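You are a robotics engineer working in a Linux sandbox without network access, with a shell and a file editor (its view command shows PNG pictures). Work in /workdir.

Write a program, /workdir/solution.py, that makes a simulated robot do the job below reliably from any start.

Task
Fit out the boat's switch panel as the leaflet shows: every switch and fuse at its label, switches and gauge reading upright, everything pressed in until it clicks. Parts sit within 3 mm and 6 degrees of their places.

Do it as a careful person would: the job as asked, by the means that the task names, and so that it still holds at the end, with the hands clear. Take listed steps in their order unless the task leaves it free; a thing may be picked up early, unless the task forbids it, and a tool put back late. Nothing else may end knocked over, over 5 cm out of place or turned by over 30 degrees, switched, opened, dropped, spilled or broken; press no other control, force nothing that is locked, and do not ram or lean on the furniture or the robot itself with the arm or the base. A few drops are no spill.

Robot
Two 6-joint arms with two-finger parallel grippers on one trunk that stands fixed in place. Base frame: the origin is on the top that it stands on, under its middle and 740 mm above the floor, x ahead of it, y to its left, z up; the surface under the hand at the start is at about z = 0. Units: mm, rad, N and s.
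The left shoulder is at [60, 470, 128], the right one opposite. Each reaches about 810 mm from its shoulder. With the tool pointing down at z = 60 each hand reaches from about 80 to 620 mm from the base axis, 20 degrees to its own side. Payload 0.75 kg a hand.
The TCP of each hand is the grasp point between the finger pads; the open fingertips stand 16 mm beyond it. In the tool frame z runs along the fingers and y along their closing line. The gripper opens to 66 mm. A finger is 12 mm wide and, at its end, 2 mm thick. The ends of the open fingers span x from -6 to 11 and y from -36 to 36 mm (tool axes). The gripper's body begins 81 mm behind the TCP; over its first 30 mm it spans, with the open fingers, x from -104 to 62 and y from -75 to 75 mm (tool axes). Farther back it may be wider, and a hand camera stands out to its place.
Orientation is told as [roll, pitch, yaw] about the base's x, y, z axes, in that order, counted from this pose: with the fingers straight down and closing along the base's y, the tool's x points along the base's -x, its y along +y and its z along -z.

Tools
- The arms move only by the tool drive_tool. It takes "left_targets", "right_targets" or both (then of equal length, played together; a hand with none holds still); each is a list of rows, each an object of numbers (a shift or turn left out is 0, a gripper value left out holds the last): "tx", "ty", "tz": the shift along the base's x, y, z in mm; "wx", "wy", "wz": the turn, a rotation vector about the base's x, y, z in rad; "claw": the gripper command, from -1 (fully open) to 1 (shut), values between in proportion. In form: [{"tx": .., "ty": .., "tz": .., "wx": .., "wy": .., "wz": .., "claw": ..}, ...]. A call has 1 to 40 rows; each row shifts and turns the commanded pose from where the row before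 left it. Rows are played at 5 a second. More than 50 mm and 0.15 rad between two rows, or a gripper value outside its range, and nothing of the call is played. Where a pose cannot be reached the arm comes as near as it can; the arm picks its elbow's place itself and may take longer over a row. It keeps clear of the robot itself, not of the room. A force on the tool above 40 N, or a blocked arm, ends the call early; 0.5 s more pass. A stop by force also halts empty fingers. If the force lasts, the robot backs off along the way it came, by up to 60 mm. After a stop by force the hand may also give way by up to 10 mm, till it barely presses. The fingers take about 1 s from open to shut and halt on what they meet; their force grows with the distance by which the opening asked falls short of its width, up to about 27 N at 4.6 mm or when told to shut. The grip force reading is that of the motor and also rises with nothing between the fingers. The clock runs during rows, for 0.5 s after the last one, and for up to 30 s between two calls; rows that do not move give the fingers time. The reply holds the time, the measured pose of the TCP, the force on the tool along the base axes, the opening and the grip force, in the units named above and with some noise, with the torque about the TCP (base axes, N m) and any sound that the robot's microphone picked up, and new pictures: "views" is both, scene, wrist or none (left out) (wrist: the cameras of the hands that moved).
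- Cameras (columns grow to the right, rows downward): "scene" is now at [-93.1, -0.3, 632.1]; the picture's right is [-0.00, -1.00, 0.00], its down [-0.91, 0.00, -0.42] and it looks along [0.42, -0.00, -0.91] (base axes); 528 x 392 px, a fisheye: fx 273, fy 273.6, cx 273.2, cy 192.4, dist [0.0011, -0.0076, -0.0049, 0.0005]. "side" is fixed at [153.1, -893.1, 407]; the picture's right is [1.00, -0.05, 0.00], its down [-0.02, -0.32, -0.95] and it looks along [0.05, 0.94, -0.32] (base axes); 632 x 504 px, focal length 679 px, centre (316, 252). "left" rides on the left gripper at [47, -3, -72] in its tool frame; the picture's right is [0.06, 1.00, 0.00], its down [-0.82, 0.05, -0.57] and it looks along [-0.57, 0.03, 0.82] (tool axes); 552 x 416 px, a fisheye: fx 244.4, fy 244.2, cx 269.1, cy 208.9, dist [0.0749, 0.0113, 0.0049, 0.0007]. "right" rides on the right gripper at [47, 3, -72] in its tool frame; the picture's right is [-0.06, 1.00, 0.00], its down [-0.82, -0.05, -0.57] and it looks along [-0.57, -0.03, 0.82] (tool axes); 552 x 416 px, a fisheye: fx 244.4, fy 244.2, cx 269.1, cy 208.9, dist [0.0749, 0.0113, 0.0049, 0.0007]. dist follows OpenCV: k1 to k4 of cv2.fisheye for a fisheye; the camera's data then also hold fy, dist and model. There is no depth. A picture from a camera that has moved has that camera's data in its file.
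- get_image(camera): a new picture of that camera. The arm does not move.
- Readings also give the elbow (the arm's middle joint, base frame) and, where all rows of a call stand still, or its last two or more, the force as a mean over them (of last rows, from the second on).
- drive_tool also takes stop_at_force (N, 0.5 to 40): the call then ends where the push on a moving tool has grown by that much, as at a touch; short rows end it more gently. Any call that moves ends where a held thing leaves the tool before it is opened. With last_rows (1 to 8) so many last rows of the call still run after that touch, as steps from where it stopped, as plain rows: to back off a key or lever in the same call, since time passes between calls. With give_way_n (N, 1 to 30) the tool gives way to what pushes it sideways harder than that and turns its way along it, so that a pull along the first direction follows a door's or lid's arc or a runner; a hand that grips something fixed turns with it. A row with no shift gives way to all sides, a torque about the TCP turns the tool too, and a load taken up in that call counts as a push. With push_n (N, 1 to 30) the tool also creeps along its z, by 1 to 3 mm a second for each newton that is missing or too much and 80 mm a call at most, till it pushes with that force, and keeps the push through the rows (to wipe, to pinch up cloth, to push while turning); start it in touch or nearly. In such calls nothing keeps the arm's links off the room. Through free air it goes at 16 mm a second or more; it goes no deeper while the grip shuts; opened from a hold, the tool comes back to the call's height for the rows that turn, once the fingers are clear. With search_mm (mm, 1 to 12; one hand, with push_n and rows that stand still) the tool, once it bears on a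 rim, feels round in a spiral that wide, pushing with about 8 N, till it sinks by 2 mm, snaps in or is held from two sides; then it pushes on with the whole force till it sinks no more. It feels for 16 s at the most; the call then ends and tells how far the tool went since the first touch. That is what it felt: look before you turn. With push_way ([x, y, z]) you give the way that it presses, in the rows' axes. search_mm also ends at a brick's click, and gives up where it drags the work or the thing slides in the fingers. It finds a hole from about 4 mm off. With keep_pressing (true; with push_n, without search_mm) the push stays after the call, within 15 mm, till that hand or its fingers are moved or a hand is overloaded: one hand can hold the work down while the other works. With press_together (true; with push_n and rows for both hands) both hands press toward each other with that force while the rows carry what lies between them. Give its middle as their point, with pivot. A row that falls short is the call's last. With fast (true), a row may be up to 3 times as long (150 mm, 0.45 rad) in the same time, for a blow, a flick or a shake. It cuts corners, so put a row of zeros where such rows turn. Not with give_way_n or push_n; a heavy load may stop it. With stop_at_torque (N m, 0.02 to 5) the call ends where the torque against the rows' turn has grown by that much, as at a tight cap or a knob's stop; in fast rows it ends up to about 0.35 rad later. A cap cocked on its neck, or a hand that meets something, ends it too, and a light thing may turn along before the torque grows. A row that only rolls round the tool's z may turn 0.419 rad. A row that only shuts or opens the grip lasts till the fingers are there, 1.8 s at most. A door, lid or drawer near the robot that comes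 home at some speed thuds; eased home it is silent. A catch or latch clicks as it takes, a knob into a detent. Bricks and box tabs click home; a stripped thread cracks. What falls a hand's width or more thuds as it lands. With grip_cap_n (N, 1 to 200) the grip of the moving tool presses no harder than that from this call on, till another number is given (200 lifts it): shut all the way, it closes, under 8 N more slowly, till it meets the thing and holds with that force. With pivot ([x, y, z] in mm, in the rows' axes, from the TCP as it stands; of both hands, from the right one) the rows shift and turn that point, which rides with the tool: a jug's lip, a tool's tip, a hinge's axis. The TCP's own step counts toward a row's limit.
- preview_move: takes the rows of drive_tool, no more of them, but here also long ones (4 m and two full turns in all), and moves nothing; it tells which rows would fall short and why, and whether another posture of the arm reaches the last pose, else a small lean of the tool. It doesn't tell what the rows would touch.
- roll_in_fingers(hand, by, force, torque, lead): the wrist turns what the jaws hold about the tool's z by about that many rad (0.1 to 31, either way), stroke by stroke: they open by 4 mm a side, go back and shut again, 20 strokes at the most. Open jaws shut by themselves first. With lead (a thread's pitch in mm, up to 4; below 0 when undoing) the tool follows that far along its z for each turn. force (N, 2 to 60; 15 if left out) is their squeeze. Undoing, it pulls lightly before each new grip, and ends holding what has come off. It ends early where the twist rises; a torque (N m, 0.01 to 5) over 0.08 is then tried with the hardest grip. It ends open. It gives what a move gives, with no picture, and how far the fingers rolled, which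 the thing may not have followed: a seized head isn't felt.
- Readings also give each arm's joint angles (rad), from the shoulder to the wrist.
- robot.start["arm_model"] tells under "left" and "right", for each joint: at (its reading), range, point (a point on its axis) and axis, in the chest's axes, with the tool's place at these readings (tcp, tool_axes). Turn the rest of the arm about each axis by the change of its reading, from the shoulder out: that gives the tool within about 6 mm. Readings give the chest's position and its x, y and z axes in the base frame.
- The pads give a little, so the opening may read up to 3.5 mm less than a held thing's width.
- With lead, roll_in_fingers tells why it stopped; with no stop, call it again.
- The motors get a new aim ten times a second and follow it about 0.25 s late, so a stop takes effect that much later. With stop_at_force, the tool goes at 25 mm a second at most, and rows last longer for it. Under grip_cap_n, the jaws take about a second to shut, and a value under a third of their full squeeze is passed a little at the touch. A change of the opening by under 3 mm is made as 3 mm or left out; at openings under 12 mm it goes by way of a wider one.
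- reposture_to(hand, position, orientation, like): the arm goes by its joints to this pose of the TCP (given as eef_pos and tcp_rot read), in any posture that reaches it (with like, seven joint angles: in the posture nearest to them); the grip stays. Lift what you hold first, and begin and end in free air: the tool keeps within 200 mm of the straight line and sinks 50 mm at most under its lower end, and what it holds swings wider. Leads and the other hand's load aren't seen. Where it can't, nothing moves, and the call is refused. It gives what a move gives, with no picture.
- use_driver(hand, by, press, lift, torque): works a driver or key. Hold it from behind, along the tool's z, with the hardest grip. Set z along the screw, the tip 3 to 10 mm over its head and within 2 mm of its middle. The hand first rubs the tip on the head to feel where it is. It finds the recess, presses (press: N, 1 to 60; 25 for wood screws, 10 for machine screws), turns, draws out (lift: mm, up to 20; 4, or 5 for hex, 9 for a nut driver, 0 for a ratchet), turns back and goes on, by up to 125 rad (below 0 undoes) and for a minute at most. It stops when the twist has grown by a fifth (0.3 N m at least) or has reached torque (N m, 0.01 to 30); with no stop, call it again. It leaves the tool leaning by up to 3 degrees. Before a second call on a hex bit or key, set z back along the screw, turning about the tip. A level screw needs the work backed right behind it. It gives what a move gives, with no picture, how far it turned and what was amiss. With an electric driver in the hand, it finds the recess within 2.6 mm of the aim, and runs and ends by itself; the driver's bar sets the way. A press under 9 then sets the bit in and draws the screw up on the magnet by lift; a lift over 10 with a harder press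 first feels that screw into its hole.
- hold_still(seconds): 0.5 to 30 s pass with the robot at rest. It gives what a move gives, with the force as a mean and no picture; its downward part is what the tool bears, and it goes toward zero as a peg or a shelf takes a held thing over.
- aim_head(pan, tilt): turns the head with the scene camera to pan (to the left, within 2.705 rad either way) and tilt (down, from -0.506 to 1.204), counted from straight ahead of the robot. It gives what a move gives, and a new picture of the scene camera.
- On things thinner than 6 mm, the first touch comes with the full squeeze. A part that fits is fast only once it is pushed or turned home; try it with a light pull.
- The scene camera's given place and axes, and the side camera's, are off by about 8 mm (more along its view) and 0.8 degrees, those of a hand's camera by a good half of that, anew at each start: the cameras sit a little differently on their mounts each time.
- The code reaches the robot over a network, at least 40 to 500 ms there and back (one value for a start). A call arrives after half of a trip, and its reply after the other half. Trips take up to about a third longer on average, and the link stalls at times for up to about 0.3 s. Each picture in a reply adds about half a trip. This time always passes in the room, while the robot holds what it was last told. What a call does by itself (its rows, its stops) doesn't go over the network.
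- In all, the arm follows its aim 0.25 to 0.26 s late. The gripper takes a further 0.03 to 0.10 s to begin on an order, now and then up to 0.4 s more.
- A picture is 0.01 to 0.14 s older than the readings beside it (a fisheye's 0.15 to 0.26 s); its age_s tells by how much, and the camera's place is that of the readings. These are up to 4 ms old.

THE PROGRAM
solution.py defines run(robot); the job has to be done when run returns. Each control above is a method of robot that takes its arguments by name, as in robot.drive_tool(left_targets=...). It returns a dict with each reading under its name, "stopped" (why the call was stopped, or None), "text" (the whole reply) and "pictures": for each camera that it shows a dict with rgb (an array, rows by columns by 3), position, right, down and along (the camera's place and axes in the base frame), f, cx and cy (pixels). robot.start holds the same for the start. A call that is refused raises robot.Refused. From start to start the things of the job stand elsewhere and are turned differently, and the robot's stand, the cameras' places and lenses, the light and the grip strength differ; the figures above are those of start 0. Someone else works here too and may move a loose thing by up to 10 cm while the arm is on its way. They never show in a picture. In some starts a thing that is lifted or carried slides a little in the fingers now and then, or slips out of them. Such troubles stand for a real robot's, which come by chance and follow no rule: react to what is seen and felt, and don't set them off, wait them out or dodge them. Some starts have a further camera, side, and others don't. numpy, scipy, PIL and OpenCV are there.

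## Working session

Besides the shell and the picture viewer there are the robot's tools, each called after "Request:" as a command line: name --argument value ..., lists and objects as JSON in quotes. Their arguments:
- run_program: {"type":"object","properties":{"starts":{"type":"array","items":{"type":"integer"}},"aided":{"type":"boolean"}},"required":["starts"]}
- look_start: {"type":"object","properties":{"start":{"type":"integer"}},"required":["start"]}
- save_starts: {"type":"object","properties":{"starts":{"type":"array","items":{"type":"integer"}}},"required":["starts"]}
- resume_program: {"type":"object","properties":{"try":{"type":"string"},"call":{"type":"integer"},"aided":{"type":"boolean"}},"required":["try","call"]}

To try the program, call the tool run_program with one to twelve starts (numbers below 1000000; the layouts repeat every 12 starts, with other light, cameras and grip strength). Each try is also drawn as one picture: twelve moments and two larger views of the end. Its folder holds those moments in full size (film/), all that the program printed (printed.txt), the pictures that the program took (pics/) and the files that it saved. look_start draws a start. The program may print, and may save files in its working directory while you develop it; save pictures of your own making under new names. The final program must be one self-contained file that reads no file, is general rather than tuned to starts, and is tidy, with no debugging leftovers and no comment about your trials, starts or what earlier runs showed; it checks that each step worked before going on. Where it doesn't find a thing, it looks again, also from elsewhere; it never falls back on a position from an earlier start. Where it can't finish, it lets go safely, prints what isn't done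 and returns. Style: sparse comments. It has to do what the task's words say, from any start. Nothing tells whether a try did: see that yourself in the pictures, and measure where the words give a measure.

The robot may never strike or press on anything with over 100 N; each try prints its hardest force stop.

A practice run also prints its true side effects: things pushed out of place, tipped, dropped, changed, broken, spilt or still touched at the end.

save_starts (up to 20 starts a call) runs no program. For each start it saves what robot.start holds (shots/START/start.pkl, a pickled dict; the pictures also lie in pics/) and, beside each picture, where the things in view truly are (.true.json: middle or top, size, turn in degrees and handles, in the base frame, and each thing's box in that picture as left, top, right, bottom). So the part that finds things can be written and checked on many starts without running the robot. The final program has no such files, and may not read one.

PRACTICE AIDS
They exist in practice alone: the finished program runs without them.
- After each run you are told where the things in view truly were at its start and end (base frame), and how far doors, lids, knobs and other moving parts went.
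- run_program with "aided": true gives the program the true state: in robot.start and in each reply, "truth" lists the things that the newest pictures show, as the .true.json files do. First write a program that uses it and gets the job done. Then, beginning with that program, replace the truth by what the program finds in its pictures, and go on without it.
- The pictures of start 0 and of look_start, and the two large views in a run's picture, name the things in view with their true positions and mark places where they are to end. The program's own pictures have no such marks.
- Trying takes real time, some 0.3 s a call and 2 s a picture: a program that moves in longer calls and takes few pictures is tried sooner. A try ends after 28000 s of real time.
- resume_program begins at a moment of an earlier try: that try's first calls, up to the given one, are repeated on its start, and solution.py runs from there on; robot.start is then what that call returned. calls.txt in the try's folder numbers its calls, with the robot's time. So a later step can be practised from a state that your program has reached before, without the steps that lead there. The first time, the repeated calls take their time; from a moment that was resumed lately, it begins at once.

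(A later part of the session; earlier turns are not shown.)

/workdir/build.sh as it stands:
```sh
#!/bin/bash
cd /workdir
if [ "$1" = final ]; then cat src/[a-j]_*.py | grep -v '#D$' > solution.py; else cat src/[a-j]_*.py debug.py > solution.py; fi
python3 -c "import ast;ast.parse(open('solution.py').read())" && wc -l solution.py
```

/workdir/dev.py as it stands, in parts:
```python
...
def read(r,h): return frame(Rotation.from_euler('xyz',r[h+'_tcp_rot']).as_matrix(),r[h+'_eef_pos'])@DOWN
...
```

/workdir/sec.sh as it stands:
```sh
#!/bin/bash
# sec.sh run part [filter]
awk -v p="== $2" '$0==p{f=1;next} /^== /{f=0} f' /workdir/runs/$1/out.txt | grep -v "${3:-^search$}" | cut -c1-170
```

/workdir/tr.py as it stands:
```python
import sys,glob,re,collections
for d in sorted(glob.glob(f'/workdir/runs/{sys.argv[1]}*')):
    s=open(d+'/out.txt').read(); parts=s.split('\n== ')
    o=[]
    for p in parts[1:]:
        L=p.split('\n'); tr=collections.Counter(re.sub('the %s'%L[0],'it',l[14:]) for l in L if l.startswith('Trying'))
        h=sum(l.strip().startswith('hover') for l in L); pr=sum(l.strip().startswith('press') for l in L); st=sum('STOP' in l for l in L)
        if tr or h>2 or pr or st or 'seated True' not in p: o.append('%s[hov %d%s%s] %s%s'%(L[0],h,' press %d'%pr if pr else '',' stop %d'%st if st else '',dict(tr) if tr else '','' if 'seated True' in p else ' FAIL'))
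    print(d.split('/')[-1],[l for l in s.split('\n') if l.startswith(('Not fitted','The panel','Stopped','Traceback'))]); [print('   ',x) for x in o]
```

View /workdir/runs/040_start213/film.png

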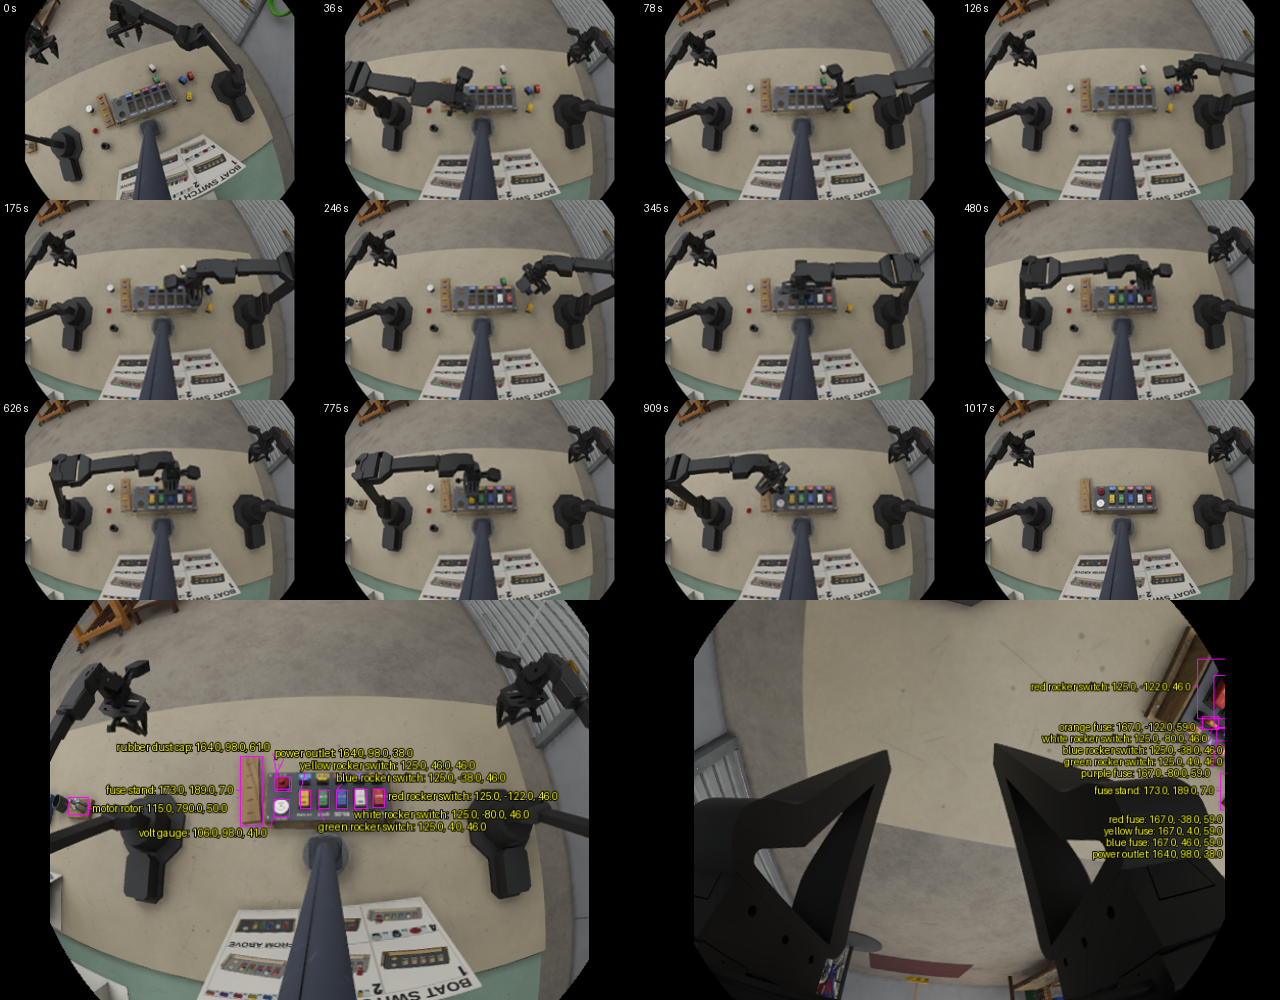

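```bash
cd /workdir && python3 tr.py 040 2>&1 | tail -40; for d in runs/040_*; do echo $d; head -5 $d/calls.txt | cut -c1-250; cat $d/printed.txt | tail -3 | cut -c1-200; done
```

```text
040_start213 ['The panel is fitted out.']
040_start318 ['The panel is fitted out.']
040_start328 ['The panel is fitted out.']
    outlet[hov 1] {'it is not seen twice in one place.': 1}
040_start332 ['The panel is fitted out.']
    gauge[hov 1] {'it is not where it was.': 1}
    outlet[hov 1 stop 1] {'it has slipped out.': 1}
runs/040_start213
1 1.1 s reposture_to
2 2.8 s reposture_to
3 5.6 s drive_tool
4 6.9 s drive_tool
5 12.1 s drive_tool
runs/040_start318
1 0.8 s reposture_to
2 2.2 s reposture_to
3 4.8 s drive_tool
4 5.9 s drive_tool
5 10.1 s drive_tool
runs/040_start328
1 1.1 s reposture_to
2 1.9 s reposture_to
3 6.0 s drive_tool
4 6.9 s drive_tool
5 9.9 s drive_tool
runs/040_start332
1 1.4 s reposture_to
2 2.3 s reposture_to
3 6.6 s drive_tool
4 7.7 s drive_tool
5 10.7 s drive_tool
```

```bash
cd /workdir && ./sec.sh 040_start332 "outlet" | cut -c1-220 | head -90; echo ------; ./sec.sh 040_start332 "gauge" | cut -c1-220 | head -40
```

```text
plan right 90 0.00 49.90 True True [132.5 -96.6 18. ] 0
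pre 0.96 [-1.6 1.3 -0.2 0.1 -0. -0. ]
plan right 75 0.00 49.90 True True [132.5 -96.6 18. ] 0
pre 0.97 [ 0.1 0. -0.3 0.1 -0.1 0. ]
grip 33.80 [-2.4 -0.2 0.3 -0.1 -0.7 -0. ]
hold firm q 0.67 like 0.67 merit 5.73 [-0.8 0.1 -0.1 0. -0.4 0. ]
STOP stopped in row 6 (right hand): the held thing left the tool; the commanded pose is now the measured one 946.20
Trying again: the outlet has slipped out.
overview 0.46
stand 0.82
search outlet 0.92
plan right 105 0.00 49.90 True True [132.5 -96.6 18. ] 0
pre 0.96 [ 0.3 1.3 -0.1 0.1 0. -0. ]
plan right 90 0.00 49.90 True True [132.5 -96.6 18. ] 0
pre 0.97 [-0.1 0. -0.2 0.1 -0.1 0. ]
grip 34.80 [-0.3 -0.7 0.4 0.3 -0.1 -0. ]
hold firm q 0.64 like 0.60 merit 5.54 [-0.1 0.1 0.1 0. -0.3 -0. ]
panel q 0.79 sup 275 [ 0.2 -0.2 -0.1 0.2 -0. 0.1]
hold firm q 0.74 like 0.50 merit 5.27 [-0.2 -0.1 0.3 0.1 -0.3 0. ]
 hover [-1.2 -0.9 36.6 -4.9 0.2 0.2] -2
 dip [ 0.8 0. 27.2 -4.1 -1.1 0.2] 2
 push [ 0. 2. -4.] [ 2.9 0. 20.5 -4.2 -0.7 1.1] 1
 deep [-0.1 -0.3 0.9 0.3 -0.2 0.1] 7
 push [ 0 0 -6] [-0.2 -0.6 0.6 0. -0.2 -0. ] 12
 push [ 0 0 -10] [-0.2 -0.7 0.5 -0.1 -0.2 -0.2] 18
 push [ 0 0 -14] [-0. -0.7 0.5 -0.1 -0.2 -0.2] 20
*** snap 1031.80
 push [ 0 0 -18] [ 0.5 -0.6 -0.2 -0.3 -0.5 -0.5] 22
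panel q 0.81 sup 299 [-0.2 -0.2 0.1 0.2 0.1 0.1]
sits q 0.86 rate 0.02 marks 0.00 [-0.1 -0. 0.5 0. -0.1 -0. ]
seated True True
------
plan right 225 0.00 49.50 True True [190.6 -97. 24. ] 0
pre 0.81 [ 0.6 0.5 -0.1 0. 0. -0. ]
marks 0.82 0.50
plan right 225 0.00 49.50 True True [190.6 -97. 24. ] 0
pre 0.00 False
Trying again: the gauge is not where it was.
overview 0.48
stand 0.81
search gauge 0.88
plan right 315 0.00 49.50 True True [190.6 -97. 24. ] 0
pre 0.80 [ 0.7 1.1 -0.1 0. 0. 0. ]
marks 0.81 -71.00
plan right 45 0.00 49.50 True True [190.6 -97. 24. ] 0
pre 0.79 [ 0.3 -0.2 -0.3 -0. 0. -0. ]
marks 0.84 0.00
grip 34.40 [ 0.9 -0.4 -0.5 0.1 0.1 -0.1]
hold firm q 0.87 like 0.96 merit 6.79 [ 0.3 0.1 -0.4 0. 0. -0. ]
panel q 0.77 sup 112 [-0.1 -0.3 -0.3 0.2 0.1 0.1]
hold firm q 0.84 like 0.95 merit 6.69 [-0. 0. -0.1 0.1 -0.1 -0. ]
 hover [-1.2 1.1 33.2 -4.9 -0.9 0.8] 1
 dip [-0.1 -0.5 18.5 -6.6 -1.8 0.8] 3
 deep [-0. -0.4 1.4 -0.1 -0.3 0. ] 5
 push [ 0 0 -6] [-0.3 -0.3 1.1 -0.1 0. -0. ] 12
 push [ 0 0 -10] [-0.5 -0.3 1. -0.1 0.1 -0. ] 18
 push [ 0 0 -14] [-0.5 -0.5 1. -0.3 0.2 -0.1] 19
 push [ 0 0 -18] [-0.5 -0.6 0.5 -0.4 0.3 -0.2] 23
*** snap 905.80
 push [ 0 0 -22] [-0.4 -0.1 -0.8 -0.3 0.3 -0.3] 25
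panel q 0.82 sup 148 [-0.1 -0.3 -0.3 0.1 0. 0.1]
sits q 0.77 rate 0.93 marks 0.80 [ 0.2 0.1 -0. -0. 0. -0.5]
seated True True
```

```bash
cd /workdir && cat src/j_job.py
```

```text
# ---------------------------------------------------------------- the job

def centred(hold, grip):
    """A part's pose in the tool's frame, once the fingers have squared it up between them."""
    across = hold[:3, :3] @ grip.pose[:3, 1]
    hold = shift(*PAD) @ turn(*np.cross(across, (0, 1, 0))) @ shift(*-PAD) @ hold
    return shift(y=-apply(hold @ grip.pose, PAD)[1]) @ hold


class Insertion:
    """Puts the part that an arm holds into its seat. Heights are above the seat, y is the closing line."""

    def __init__(self, job, plan):
        self.job, self.arm, self.part = job, plan.arm, plan.arm.part
        self.spin = turn(z=plan.grip.angle * self.part.round)
        self.place = inverse(job.room.panel) @ plan.goal @ self.spin
        self.seat = job.room.panel @ self.place

    def tool(self, height, lean=0.0, x=0.0, y=0.0):
        return self.seat @ shift(x, y - 7 * lean, height) @ turn(x=-lean) @ inverse(self.arm.hold @ self.spin)

    def offset(self):
        return (inverse(self.seat) @ self.arm.pose @ self.arm.hold)[:3, 3]

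    def height(self):
        return self.offset()[2]

    def push(self, forces, lean=0.0):
        in_base = np.array(forces) @ self.seat[:3, :3].T
        self.arm.bear(self.tool(self.height(), lean), self.arm.hold[:3, 3], in_base, rest=2)
        self.state("push %s" % np.array(forces)[-1])  #D

    def state(self, tag):  #D
        log(" ", tag, vector_of(inverse(self.seat) @ self.arm.pose @ self.arm.hold @ self.spin) * DEG, round(self.arm.force[2]))  #D
#D
    def aim(self, x, y):
        arm, part, lean = self.arm, self.part, self.part.lean
        hover = part.depth + 4 + 14 * lean
        arm.go(self.tool(hover + 4, lean), 6, free=False)
        arm.settle(self.tool(hover + 4, lean), 2.0)
        picture = arm.relax(look=True)
        self.job.check(arm)
        panel = self.job.eyes.fit_panel(arm, picture)
        self.seat = (self.job.room.panel if panel is None else panel) @ self.place
        self.job.eyes.fit_held(arm, picture)
        if np.abs(between(arm.pose, self.tool(hover, lean))[3:]).max() > 0.45:
            raise Trouble(f"the {part.name} sits askew in the fingers")
        arm.go(self.tool(hover, lean, x, y), 3)
        arm.settle(self.tool(hover, lean, x, y), 1.4)
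        arm.trim(arm.hold[:3, 3], (self.tool(part.depth - 1.5 * isinstance(part, Fuse), lean, x, y) @ arm.hold)[:3, 3])
        self.job.check(arm)
        self.state("hover")  #D

    def enter(self):
        """Lowers the part lightly. Returns whether it has sunk in."""
        part, lean = self.part, self.part.lean
        inside = part.depth - np.clip(0.32 * part.depth, 0, 5)
        self.arm.dip(self.height() - part.depth, 0.008 if isinstance(part, Fuse) else 0.012)
        self.state("dip")  #D
        pushes = [[(0, 20 * lean * s, -4) for s in (0.25, 0.5, 0.75, 1)], [(0, 0, -6)]]
        if part.depth < 10:
            pushes += [[(0, 0, -8)]]
        if isinstance(part, Fuse):
            pushes += [[(3, 0, -9), (3, 0, -9), (-3, 0, -9), (-3, 0, -10), (0, 0, -12)]]
        for forces in pushes:
            if self.height() > inside:
                self.push(forces, lean)
        self.job.check(self.arm)
        return self.height() < inside and np.linalg.norm(self.offset()[:2]) < 4.5

    def run(self):
        arm, part = self.arm, self.part
        self.job.travel(arm, self.tool(part.depth + 17, part.lean))
        for x, y in ((0, 0), (0, 0), (0.7, 0), (-0.7, 0), (0, 0.7), (0, -0.7), (0, 0), (1.4, 0), (-1.4, 0)):
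            self.aim(x, y)
            arm.clicked = False
            if self.enter():
                break
        else:
            arm.go(self.tool(part.depth + 17), 6, free=False)
            raise Trouble(f"the {part.name} does not enter")
        pushes = [(0, 0, 6), (0, 0, 10), (0, 0, 14)]
        if part.plan.grip.by_corner:
            pushes = []
        elif isinstance(part, Fuse):
            pushes += [(6, 0, 14), (-6, 0, 14), (0, 0, 18), (0, 3, 18), (0, -3, 18), (8, 0, 18), (-8, 0, 18)]
        else:
            pushes += [(0, 0, 18), (0, 0, 22)]
            height, shares = max(self.height(), 2), np.linspace(0.1, 1, 8)
            way = [self.tool(height + s * (2 - height), part.lean * max(0, 1 - 2 * s)) for s in shares]
            arm.follow(way, free=False)
            self.state("deep")  #D
        for x, y, force in pushes:
            if not arm.clicked and not arm.reply["stopped"] and self.height() > -2:
                self.push([(x * s, y * s, -force) for s in (np.linspace(0, 1, 5) if x or y else [1])])
        self.job.eyes.fit_seated(arm, self.job.let_go(arm), part)


class Job:
    def __init__(self, robot):
        self.robot = robot
        self.arms = [Arm(robot, hand) for hand in HANDS]
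        self.arms[0].other, self.arms[1].other = self.arms[::-1]
        self.room = Room([arm.links.shoulder for arm in self.arms])
        self.eyes = Eyes(robot, self.room, self.arms)

    def check(self, arm):
        if arm.part and arm.opening < arm.width - max(2, 0.15 * arm.width):
            part, arm.part, part.pose = arm.part, None, None
            self.eyes.last_seen = apply(arm.pose, PAD)
            raise Trouble(f"the {part.name} has slipped out")
        if arm.reply["stopped"]:
            raise Trouble(f"the {arm.hand} arm was stopped")

    def travel(self, arm, goal, opening=None, look=False):
        if not arm.other.parked():
            self.travel(arm.other, arm.other.home)
        way = route(self.room, arm, goal, opening or 0)
        if way is None:
            raise Trouble(f"there is no clear way for the {arm.hand} arm")
        picture = arm.follow(way, opening=opening, rest=2, look=look)
        self.check(arm)
        if goal is arm.home:
            arm.sync()
        return picture

    def park(self):
        for arm in sorted(self.arms, key=Arm.parked):
            if not arm.parked():
                self.travel(arm, arm.home)

    def prepare(self):
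        """Finds the panel, and calibrates each arm and its camera on it."""
        for arm in self.arms:
            arm.go(arm.home, opening=66)
            if not arm.parked():
                arm.repose(arm.home)
            self.eyes.fit_mount(arm, arm.drive(rest=2, look=True))
        self.eyes.find_panel()
        self.eyes.find_leaflet()
        views = ((0, 190, 140, -1.57, 0, -0.3), (-50, 110, 115, -0.4, 0.15, -0.2), (30, 80, 125, -2.4, -0.15, 0),
                 (-20, 20, 120, 0, 0, 0.1), (0, 90, 115, -1.5, 0, 0.1), (0, 130, 150, -0.8, 0, 0),
                 (-30, 60, 140, -2, 0, -0.1))
        for arm in self.arms:
            good = 0
            for x, y, z, yaw, roll, pitch in views:
                above = shift(*self.room.panel[:2, 3]) @ flat(x, arm.side * y, arm.side * yaw, z)
                pose = above @ turn(roll, pitch) @ DOWN
                if good < 5 and route(self.room, arm, pose, 66):
                    good += self.eyes.fit_panel(arm, self.travel(arm, pose, look=True)) is not None
            log("calibrated", good, arm.offsets * 57.3)  #D
            if good < 2:
                raise Trouble(f"the {arm.hand} hand's camera does not make out the panel")
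        self.park()
        self.eyes.find_leaflet()
        self.eyes.survey()

    def look_for(self, part):
        """Searches with the hands' cameras: at the stand, where it was last, then all over the table."""
        room, eyes, places = self.room, self.eyes, []
        if isinstance(part, Fuse) and room.stand.pose is not None:
            places.append((room.stand.pose[:2, 3], 3, False))
        if eyes.last_seen is not None:
            places.append((eyes.last_seen[:2], 2, True))
        places += [(place, 1, True) for place in itertools.product((200, 50, 350), (0, -150, 150, -290, 290))]
        for place, views, toppled in places:
            point = np.array([*place, min(room.floor(np.array([*place, 0])), 25)])
            for arm, pose in itertools.islice(viewpoints(room, self.arms, point), views):
                view = eyes.view(arm, self.travel(arm, pose, 66, look=True))
                eyes.refresh_around(view, point)
                keep("look", arm, part, arm.reply, arm.hand, self.room)  #D
                unseen = [each for each in room.parts if each.pose is None]
                eyes.search(view, [part] if toppled else unseen, toppled)
                if part.pose is not None:
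                    return
        raise Impasse(f"the {part.name} is not to be found")

    def plan(self, part):
        plan = part.plan = plan_for(self.room, self.arms, part)
        if plan is None:
            for arm, pose in itertools.islice(viewpoints(self.room, self.arms, apply(part.pose, part.centre)), 1):
                self.eyes.inspect(arm, self.travel(arm, pose, 66, look=True), part)
            raise Impasse(f"there is no grip for the {part.name}")
        log("plan", plan.arm.hand, round(np.degrees(plan.grip.angle)), round(plan.grip.slant, 1), plan.opening, plan.to_seat, plan.grip.by_head, plan.goal[:3, 3], round(np.degrees(tilt_of(plan.goal))))  #D
        return plan

    def take(self, part):
        plan, height = self.plan(part), 55
        for look in range(6):
            arm, before = plan.arm, part.pose
            self.travel(arm, shift(z=height) @ part.pose @ plan.grip.pose, plan.opening)
            if height < 30:
                arm.settle(shift(z=height) @ part.pose @ plan.grip.pose, 2.0)
            self.eyes.inspect(arm, arm.relax(look=True), part)
            moved = between(before, part.pose)
            steady = np.linalg.norm(moved[:3]) < 4 and np.linalg.norm(moved[3:]) < 0.15
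            grasp = part.pose @ plan.grip.pose
            if height < 30 and steady and crowding(self.room, part, grasp[None], plan.opening)[0] < np.inf:
                break
            plan, height = self.plan(part), 22 if np.linalg.norm(moved[:3]) < 25 else 55
        else:
            raise Trouble(f"the {part.name} is not seen twice in one place")
        arm.go(shift(z=1) @ grasp, 5)
        self.check(arm)
        arm.settle(grasp, 1.0)
        self.check(arm)
        if plan.grip.by_corner:
            arm.dip(2.5)
        picture = arm.relax(opening=0, rest=7, look=True)
        if arm.opening > plan.grip.width + 0.5:  # the fingers may be late
            picture = arm.drive(opening=0, rest=5, look=True)
        log("grip", arm.opening, vector_of(inverse(grasp) @ arm.pose) * DEG)  #D
        if abs(arm.opening + 1.2 - plan.grip.width) > 2.5:
            arm.drive(opening=plan.opening, rest=5)
            raise Trouble(f"the fingers have missed the {part.name}")
        arm.part, arm.width = part, arm.opening
        arm.hold = arm.settled = centred(inverse(arm.pose) @ part.pose, plan.grip)
        self.eyes.fit_held(arm, picture, just_taken=True)
        arm.go(shift(z=36) @ arm.pose, 6, rest=2)
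        self.check(arm)

    def let_go(self, arm):
        part, arm.part = arm.part, None
        part.pose = arm.pose @ arm.hold
        arm.relax()
        arm.drive(opening=max(arm.opening + 8, 14), rest=5)
        return arm.go(shift(z=28) @ arm.pose, 6, rest=2, look=True)

    def set_down(self, arm, goal):
        part = arm.part
        self.eyes.fit_held(arm, self.travel(arm, shift(z=16) @ goal @ inverse(arm.hold), look=True))
        above = shift(z=4) @ goal @ inverse(arm.hold)
        arm.go(above, 4)
        arm.settle(above, 1.5)
        arm.dip(4, 0.008)
        picture = self.let_go(arm)
        part.pose, part.refuted = goal, []
        self.eyes.inspect(arm, picture, part)

    def press(self, part):
        """Presses a part that stands in its seat home with the fingertips."""
        arm, tip, touch = touch_for(self.room, self.arms, part)
        self.travel(arm, shift(z=10) @ touch, part.span)
        arm.settle(shift(z=3) @ touch, 1.2)
        arm.trim(tip, apply(touch, tip), 0.5, 5)
        self.check(arm)
        arm.clicked = False
        arm.dip(arm.pose[2, 3] - touch[2, 3], 0.008)
        for force in (8, 14, 20, 25, 29):
            if not arm.clicked and not arm.reply["stopped"]:
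                arm.bear(shift(z=arm.pose[2, 3] - touch[2, 3]) @ touch, tip, [(0, 0, -force)], rest=2)
                log("  press", force, between(touch, arm.pose) * DEG, round(arm.force[2]))  #D
        arm.relax()
        arm.go(shift(z=20) @ arm.pose, 6)
        self.eyes.fit_seated(arm, arm.drive(opening=max(30, part.span + 14), rest=4, look=True), part)

    def put_aside(self, arm):
        """Sets a held part down where the table is free."""
        part = arm.part
        for (x, y), yaw in itertools.product(free_spots(self.room, part), np.arange(0, 2 * PI, PI / 4)):
            goal = flat(x, y, yaw_of(arm.pose @ arm.hold) + yaw) @ part.rests[0]
            tool = goal @ inverse(arm.hold)
            cost = crowding(self.room, part, tool[None], arm.opening + 8)[0] + strain(arm, tool)
            if cost < np.inf and arm.reaches(tool):
                return self.set_down(arm, goal)
        raise Trouble(f"there is no room to set the {part.name} down")

    def withdraw(self, keep_fuse=False):
        """Lifts the hands clear, empties and parks them. A fuse, which cannot stand on the table, may be kept."""
        for arm in self.arms:
            if not arm.parked():
                arm.go(raised(arm.pose, 105), 10, free=False)
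                self.check(arm)
            if arm.part and not (keep_fuse and isinstance(arm.part, Fuse)):
                self.put_aside(arm)
        self.park()

    def fit(self, part):
        """Takes a part from wherever it is to its seat, step by step, and starts afresh after a mishap."""
        log("==", part.name)  #D
        self.eyes.last_seen, troubled, pressed, patience = None, False, False, 12
        while patience > 0:
            patience -= 1
            try:
                if troubled:
                    self.withdraw(keep_fuse=True)
                    self.eyes.survey()
                troubled, held = False, any(arm.part is part for arm in self.arms)
                if not held and part.pose is None:
                    self.look_for(part)
                if not held and not pressed and self.room.in_seat(part, part.pose):
                    pressed = True
                    self.press(part)
                else:
                    if not held:
                        self.take(part)
                    pressed = part.plan.grip.by_corner
                    if part.plan.to_seat:
                        Insertion(self, part.plan).run()
                    else:
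                        self.set_down(part.plan.arm, part.plan.goal)
                if part.seated:
                    return
            except Trouble as trouble:
                print(f"Trying again: {trouble}.")
                part.failures += [part.plan] if part.plan else []
                troubled, patience = True, patience - 2 * isinstance(trouble, Impasse)
        self.withdraw()

    def finish(self):
        for attempt in range(3):
            try:
                return self.withdraw()
            except Trouble as trouble:
                print(f"While withdrawing: {trouble}.")


def run(robot):
    job = Job(robot)
    try:
        job.prepare()
        for step in job.room.steps:
            for part in step + step:
                if not part.seated:
                    job.fit(part)
            if not all(part.seated for part in step):
                raise Trouble("the next step has to wait for this one")
    except Trouble as trouble:
        print(f"Stopped: {trouble}.")
    job.finish()
    missing = [part.name for part in job.room.parts if not part.seated]
    print("Not fitted: " + ", ".join(missing) + "." if missing else "The panel is fitted out.")
```

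```bash
cd /workdir && ./build.sh final && awk 'length>120' solution.py | wc -l; grep -nE '\b(log|keep|DEG|pickle|open)\b *\(|#D|truth|DEG' solution.py | head; python3 -m pyflakes solution.py 2>&1 | head; echo ---; grep -n '#' solution.py | cut -c1-170; echo ---; sed -n 1,25p solution.py; cp solution.py cand_041.py
```

```text
1909 solution.py
0
231:    logs = np.log(np.asarray(rgb, np.float32) + 30)
270:            hue = 130 * (tint(rgb) + 0.25 * np.log(rgb + 30).mean(2, keepdims=True))
1143:        return tint(rgb) + (0.15 if vivid else 0.6) * np.log(rgb + 30).mean(-1, keepdims=True)
1293:        face = np.log(plan_view(self.picture, self.camera, top, (5, 14), 1.0)[0].clip(0) + 30)
1303:        stripes = [np.linalg.norm((-1, 2, -2, 2, -1) @ np.log(face.clip(0) + 30).mean(0)[::4]) for face in faces]
1365:        grey = self.mask * np.log(picture.sample(picture.project(apply(pose, self.points))).clip(0).mean(2) + 30)
1377:    grey = blur(np.log(view.picture.image.mean(2) + 30), 3)
1385:            shown &= values > np.log(100)
1557:            return np.log(each.support + 2) + 2.5 * likeness(each.pose)
python3.13: No module named pyflakes
---
24:# ---------------------------------------------------------------- poses (4 x 4, mm and rad)
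95:# ---------------------------------------------------------------- pictures and solid models
267:        shaded = ~tinted & (np.linalg.norm(tints, axis=2).min(1) > 0.35) | white  # these come and go with the light
274:        blurred = gaussian_filter1d(colours ** 2.2, 1.35, 1, mode="nearest") ** (1 / 2.2)  # lenses blur light
334:# ---------------------------------------------------------------- the things, measured in mm
486:# ---------------------------------------------------------------- an arm's geometry
505:        self.signs = np.array([mirror, 1, 1, mirror, 1, mirror])  # of the robot's own readings
542:# ---------------------------------------------------------------- moving an arm
547:STIFFNESS = np.array([43, 260, 250, 10, 37, 10]) * 1e3  # N mm per rad
548:RUN_UP = np.array([5, 6, 6, 9, 9, 9]) * 1e-3  # rad
559:        self.lags = np.array([[-0.5, -26, -17, 0, 0, -0.5], [0.5, -2, -5, 0, 3.5, 0.5]]) * 1e-3  # turning back, forth
561:        self.part = self.width = None  # what it holds, and the fingers' gap on it
562:        self.hold = self.settled = None  # that part's pose in the tool's frame: now, and as it came to rest there
658:            self.lags[0, 1] -= 7e-5 * (reach - self.reach)  # the farther out, the harder the shoulder lifts
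791:# ---------------------------------------------------------------- the parts and the room around them
793:PAD = np.array([3.5, 0, 13])  # where the fingers grip, in the tool's frame
801:    tilts = (turn(),)  # in which it can rest
809:        self.refuted = []  # places where a close look did not find it
826:    head = body = ()  # widths across y and x, and the height that the fingertips go to
827:    depth = 0.0  # above its seat where it starts to enter
828:    lean = 0.0  # on entering
829:    span = 0.0  # between the fingertips that press on its top
834:        self.plan, self.failures = None, []  # the last plan for it, and those that went wrong
857:        # One that lies flat is taken by its ends, with the corners of the fingertips.
975:# ---------------------------------------------------------------- choosing grips and ways
1089:        early = shift(z=4 * (to_seat and not part.upright))  # a fuse held by its corners is let go half way in
1135:# ---------------------------------------------------------------- finding things
1332:        if min(self.thing.colour) > 200:  # white in the shade tells nothing
1401:# ---------------------------------------------------------------- keeping track of the room
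1403:FOUND = 0.42  # the least rating of a thing that is really there
1507:        if score < 0.55:  # where its colours deceive, its edges may still show it unmoved
1591:# ---------------------------------------------------------------- the job
1790:        if arm.opening > plan.grip.width + 0.5:  # the fingers may be late
---
"""Fits out the boat's switch panel: switches, then fuses, then gauge, outlet and dust cap."""
import contextlib
import itertools
import re
from collections import namedtuple

import cv2
import numpy as np
from scipy.ndimage import convolve1d, gaussian_filter1d
from scipy.spatial.transform import Rotation

PI = np.pi
HANDS = ("left", "right")


class Trouble(Exception):
    """A step has not worked out."""


class Impasse(Trouble):
    """A trouble that another try will seldom mend."""


# ---------------------------------------------------------------- poses (4 x 4, mm and rad)
```

```bash
cd /workdir && grep -n '\.force\b\|\.state(' solution.py; python3 - <<'E'
import ast,builtins,sys
src=open('solution.py').read(); t=ast.parse(src)
defs={n.name for n in ast.walk(t) if isinstance(n,(ast.FunctionDef,ast.ClassDef))}
used={n.id for n in ast.walk(t) if isinstance(n,ast.Name) and isinstance(n.ctx,ast.Load)}|{n.attr for n in ast.walk(t) if isinstance(n,ast.Attribute) and isinstance(n.ctx,ast.Load)}
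print('unused defs',sorted(d for d in defs if d not in used and not d.startswith('__')))
stored={n.id for n in ast.walk(t) if isinstance(n,ast.Name) and isinstance(n.ctx,ast.Store)}
args={a.arg for n in ast.walk(t) if isinstance(n,ast.arguments) for a in n.args+n.kwonlyargs+([n.vararg] if n.vararg else [])+([n.kwarg] if n.kwarg else [])}
names={n.id for n in ast.walk(t) if isinstance(n,ast.Name) and isinstance(n.ctx,ast.Load)}
print('undefined',sorted(n for n in names if n not in stored|args|defs|set(dir(builtins))))
print('unused names',sorted(n for n in stored if n not in used))
sa={n.attr for n in ast.walk(t) if isinstance(n,ast.Attribute) and isinstance(n.ctx,ast.Store)}
print('unused attrs',sorted(a for a in sa if a not in used))
E
```

```text
unused defs []
undefined ['Rotation', 'contextlib', 'convolve1d', 'cv2', 'gaussian_filter1d', 'itertools', 'namedtuple', 'np', 're', 'trouble']
unused names ['_']
unused attrs []
```

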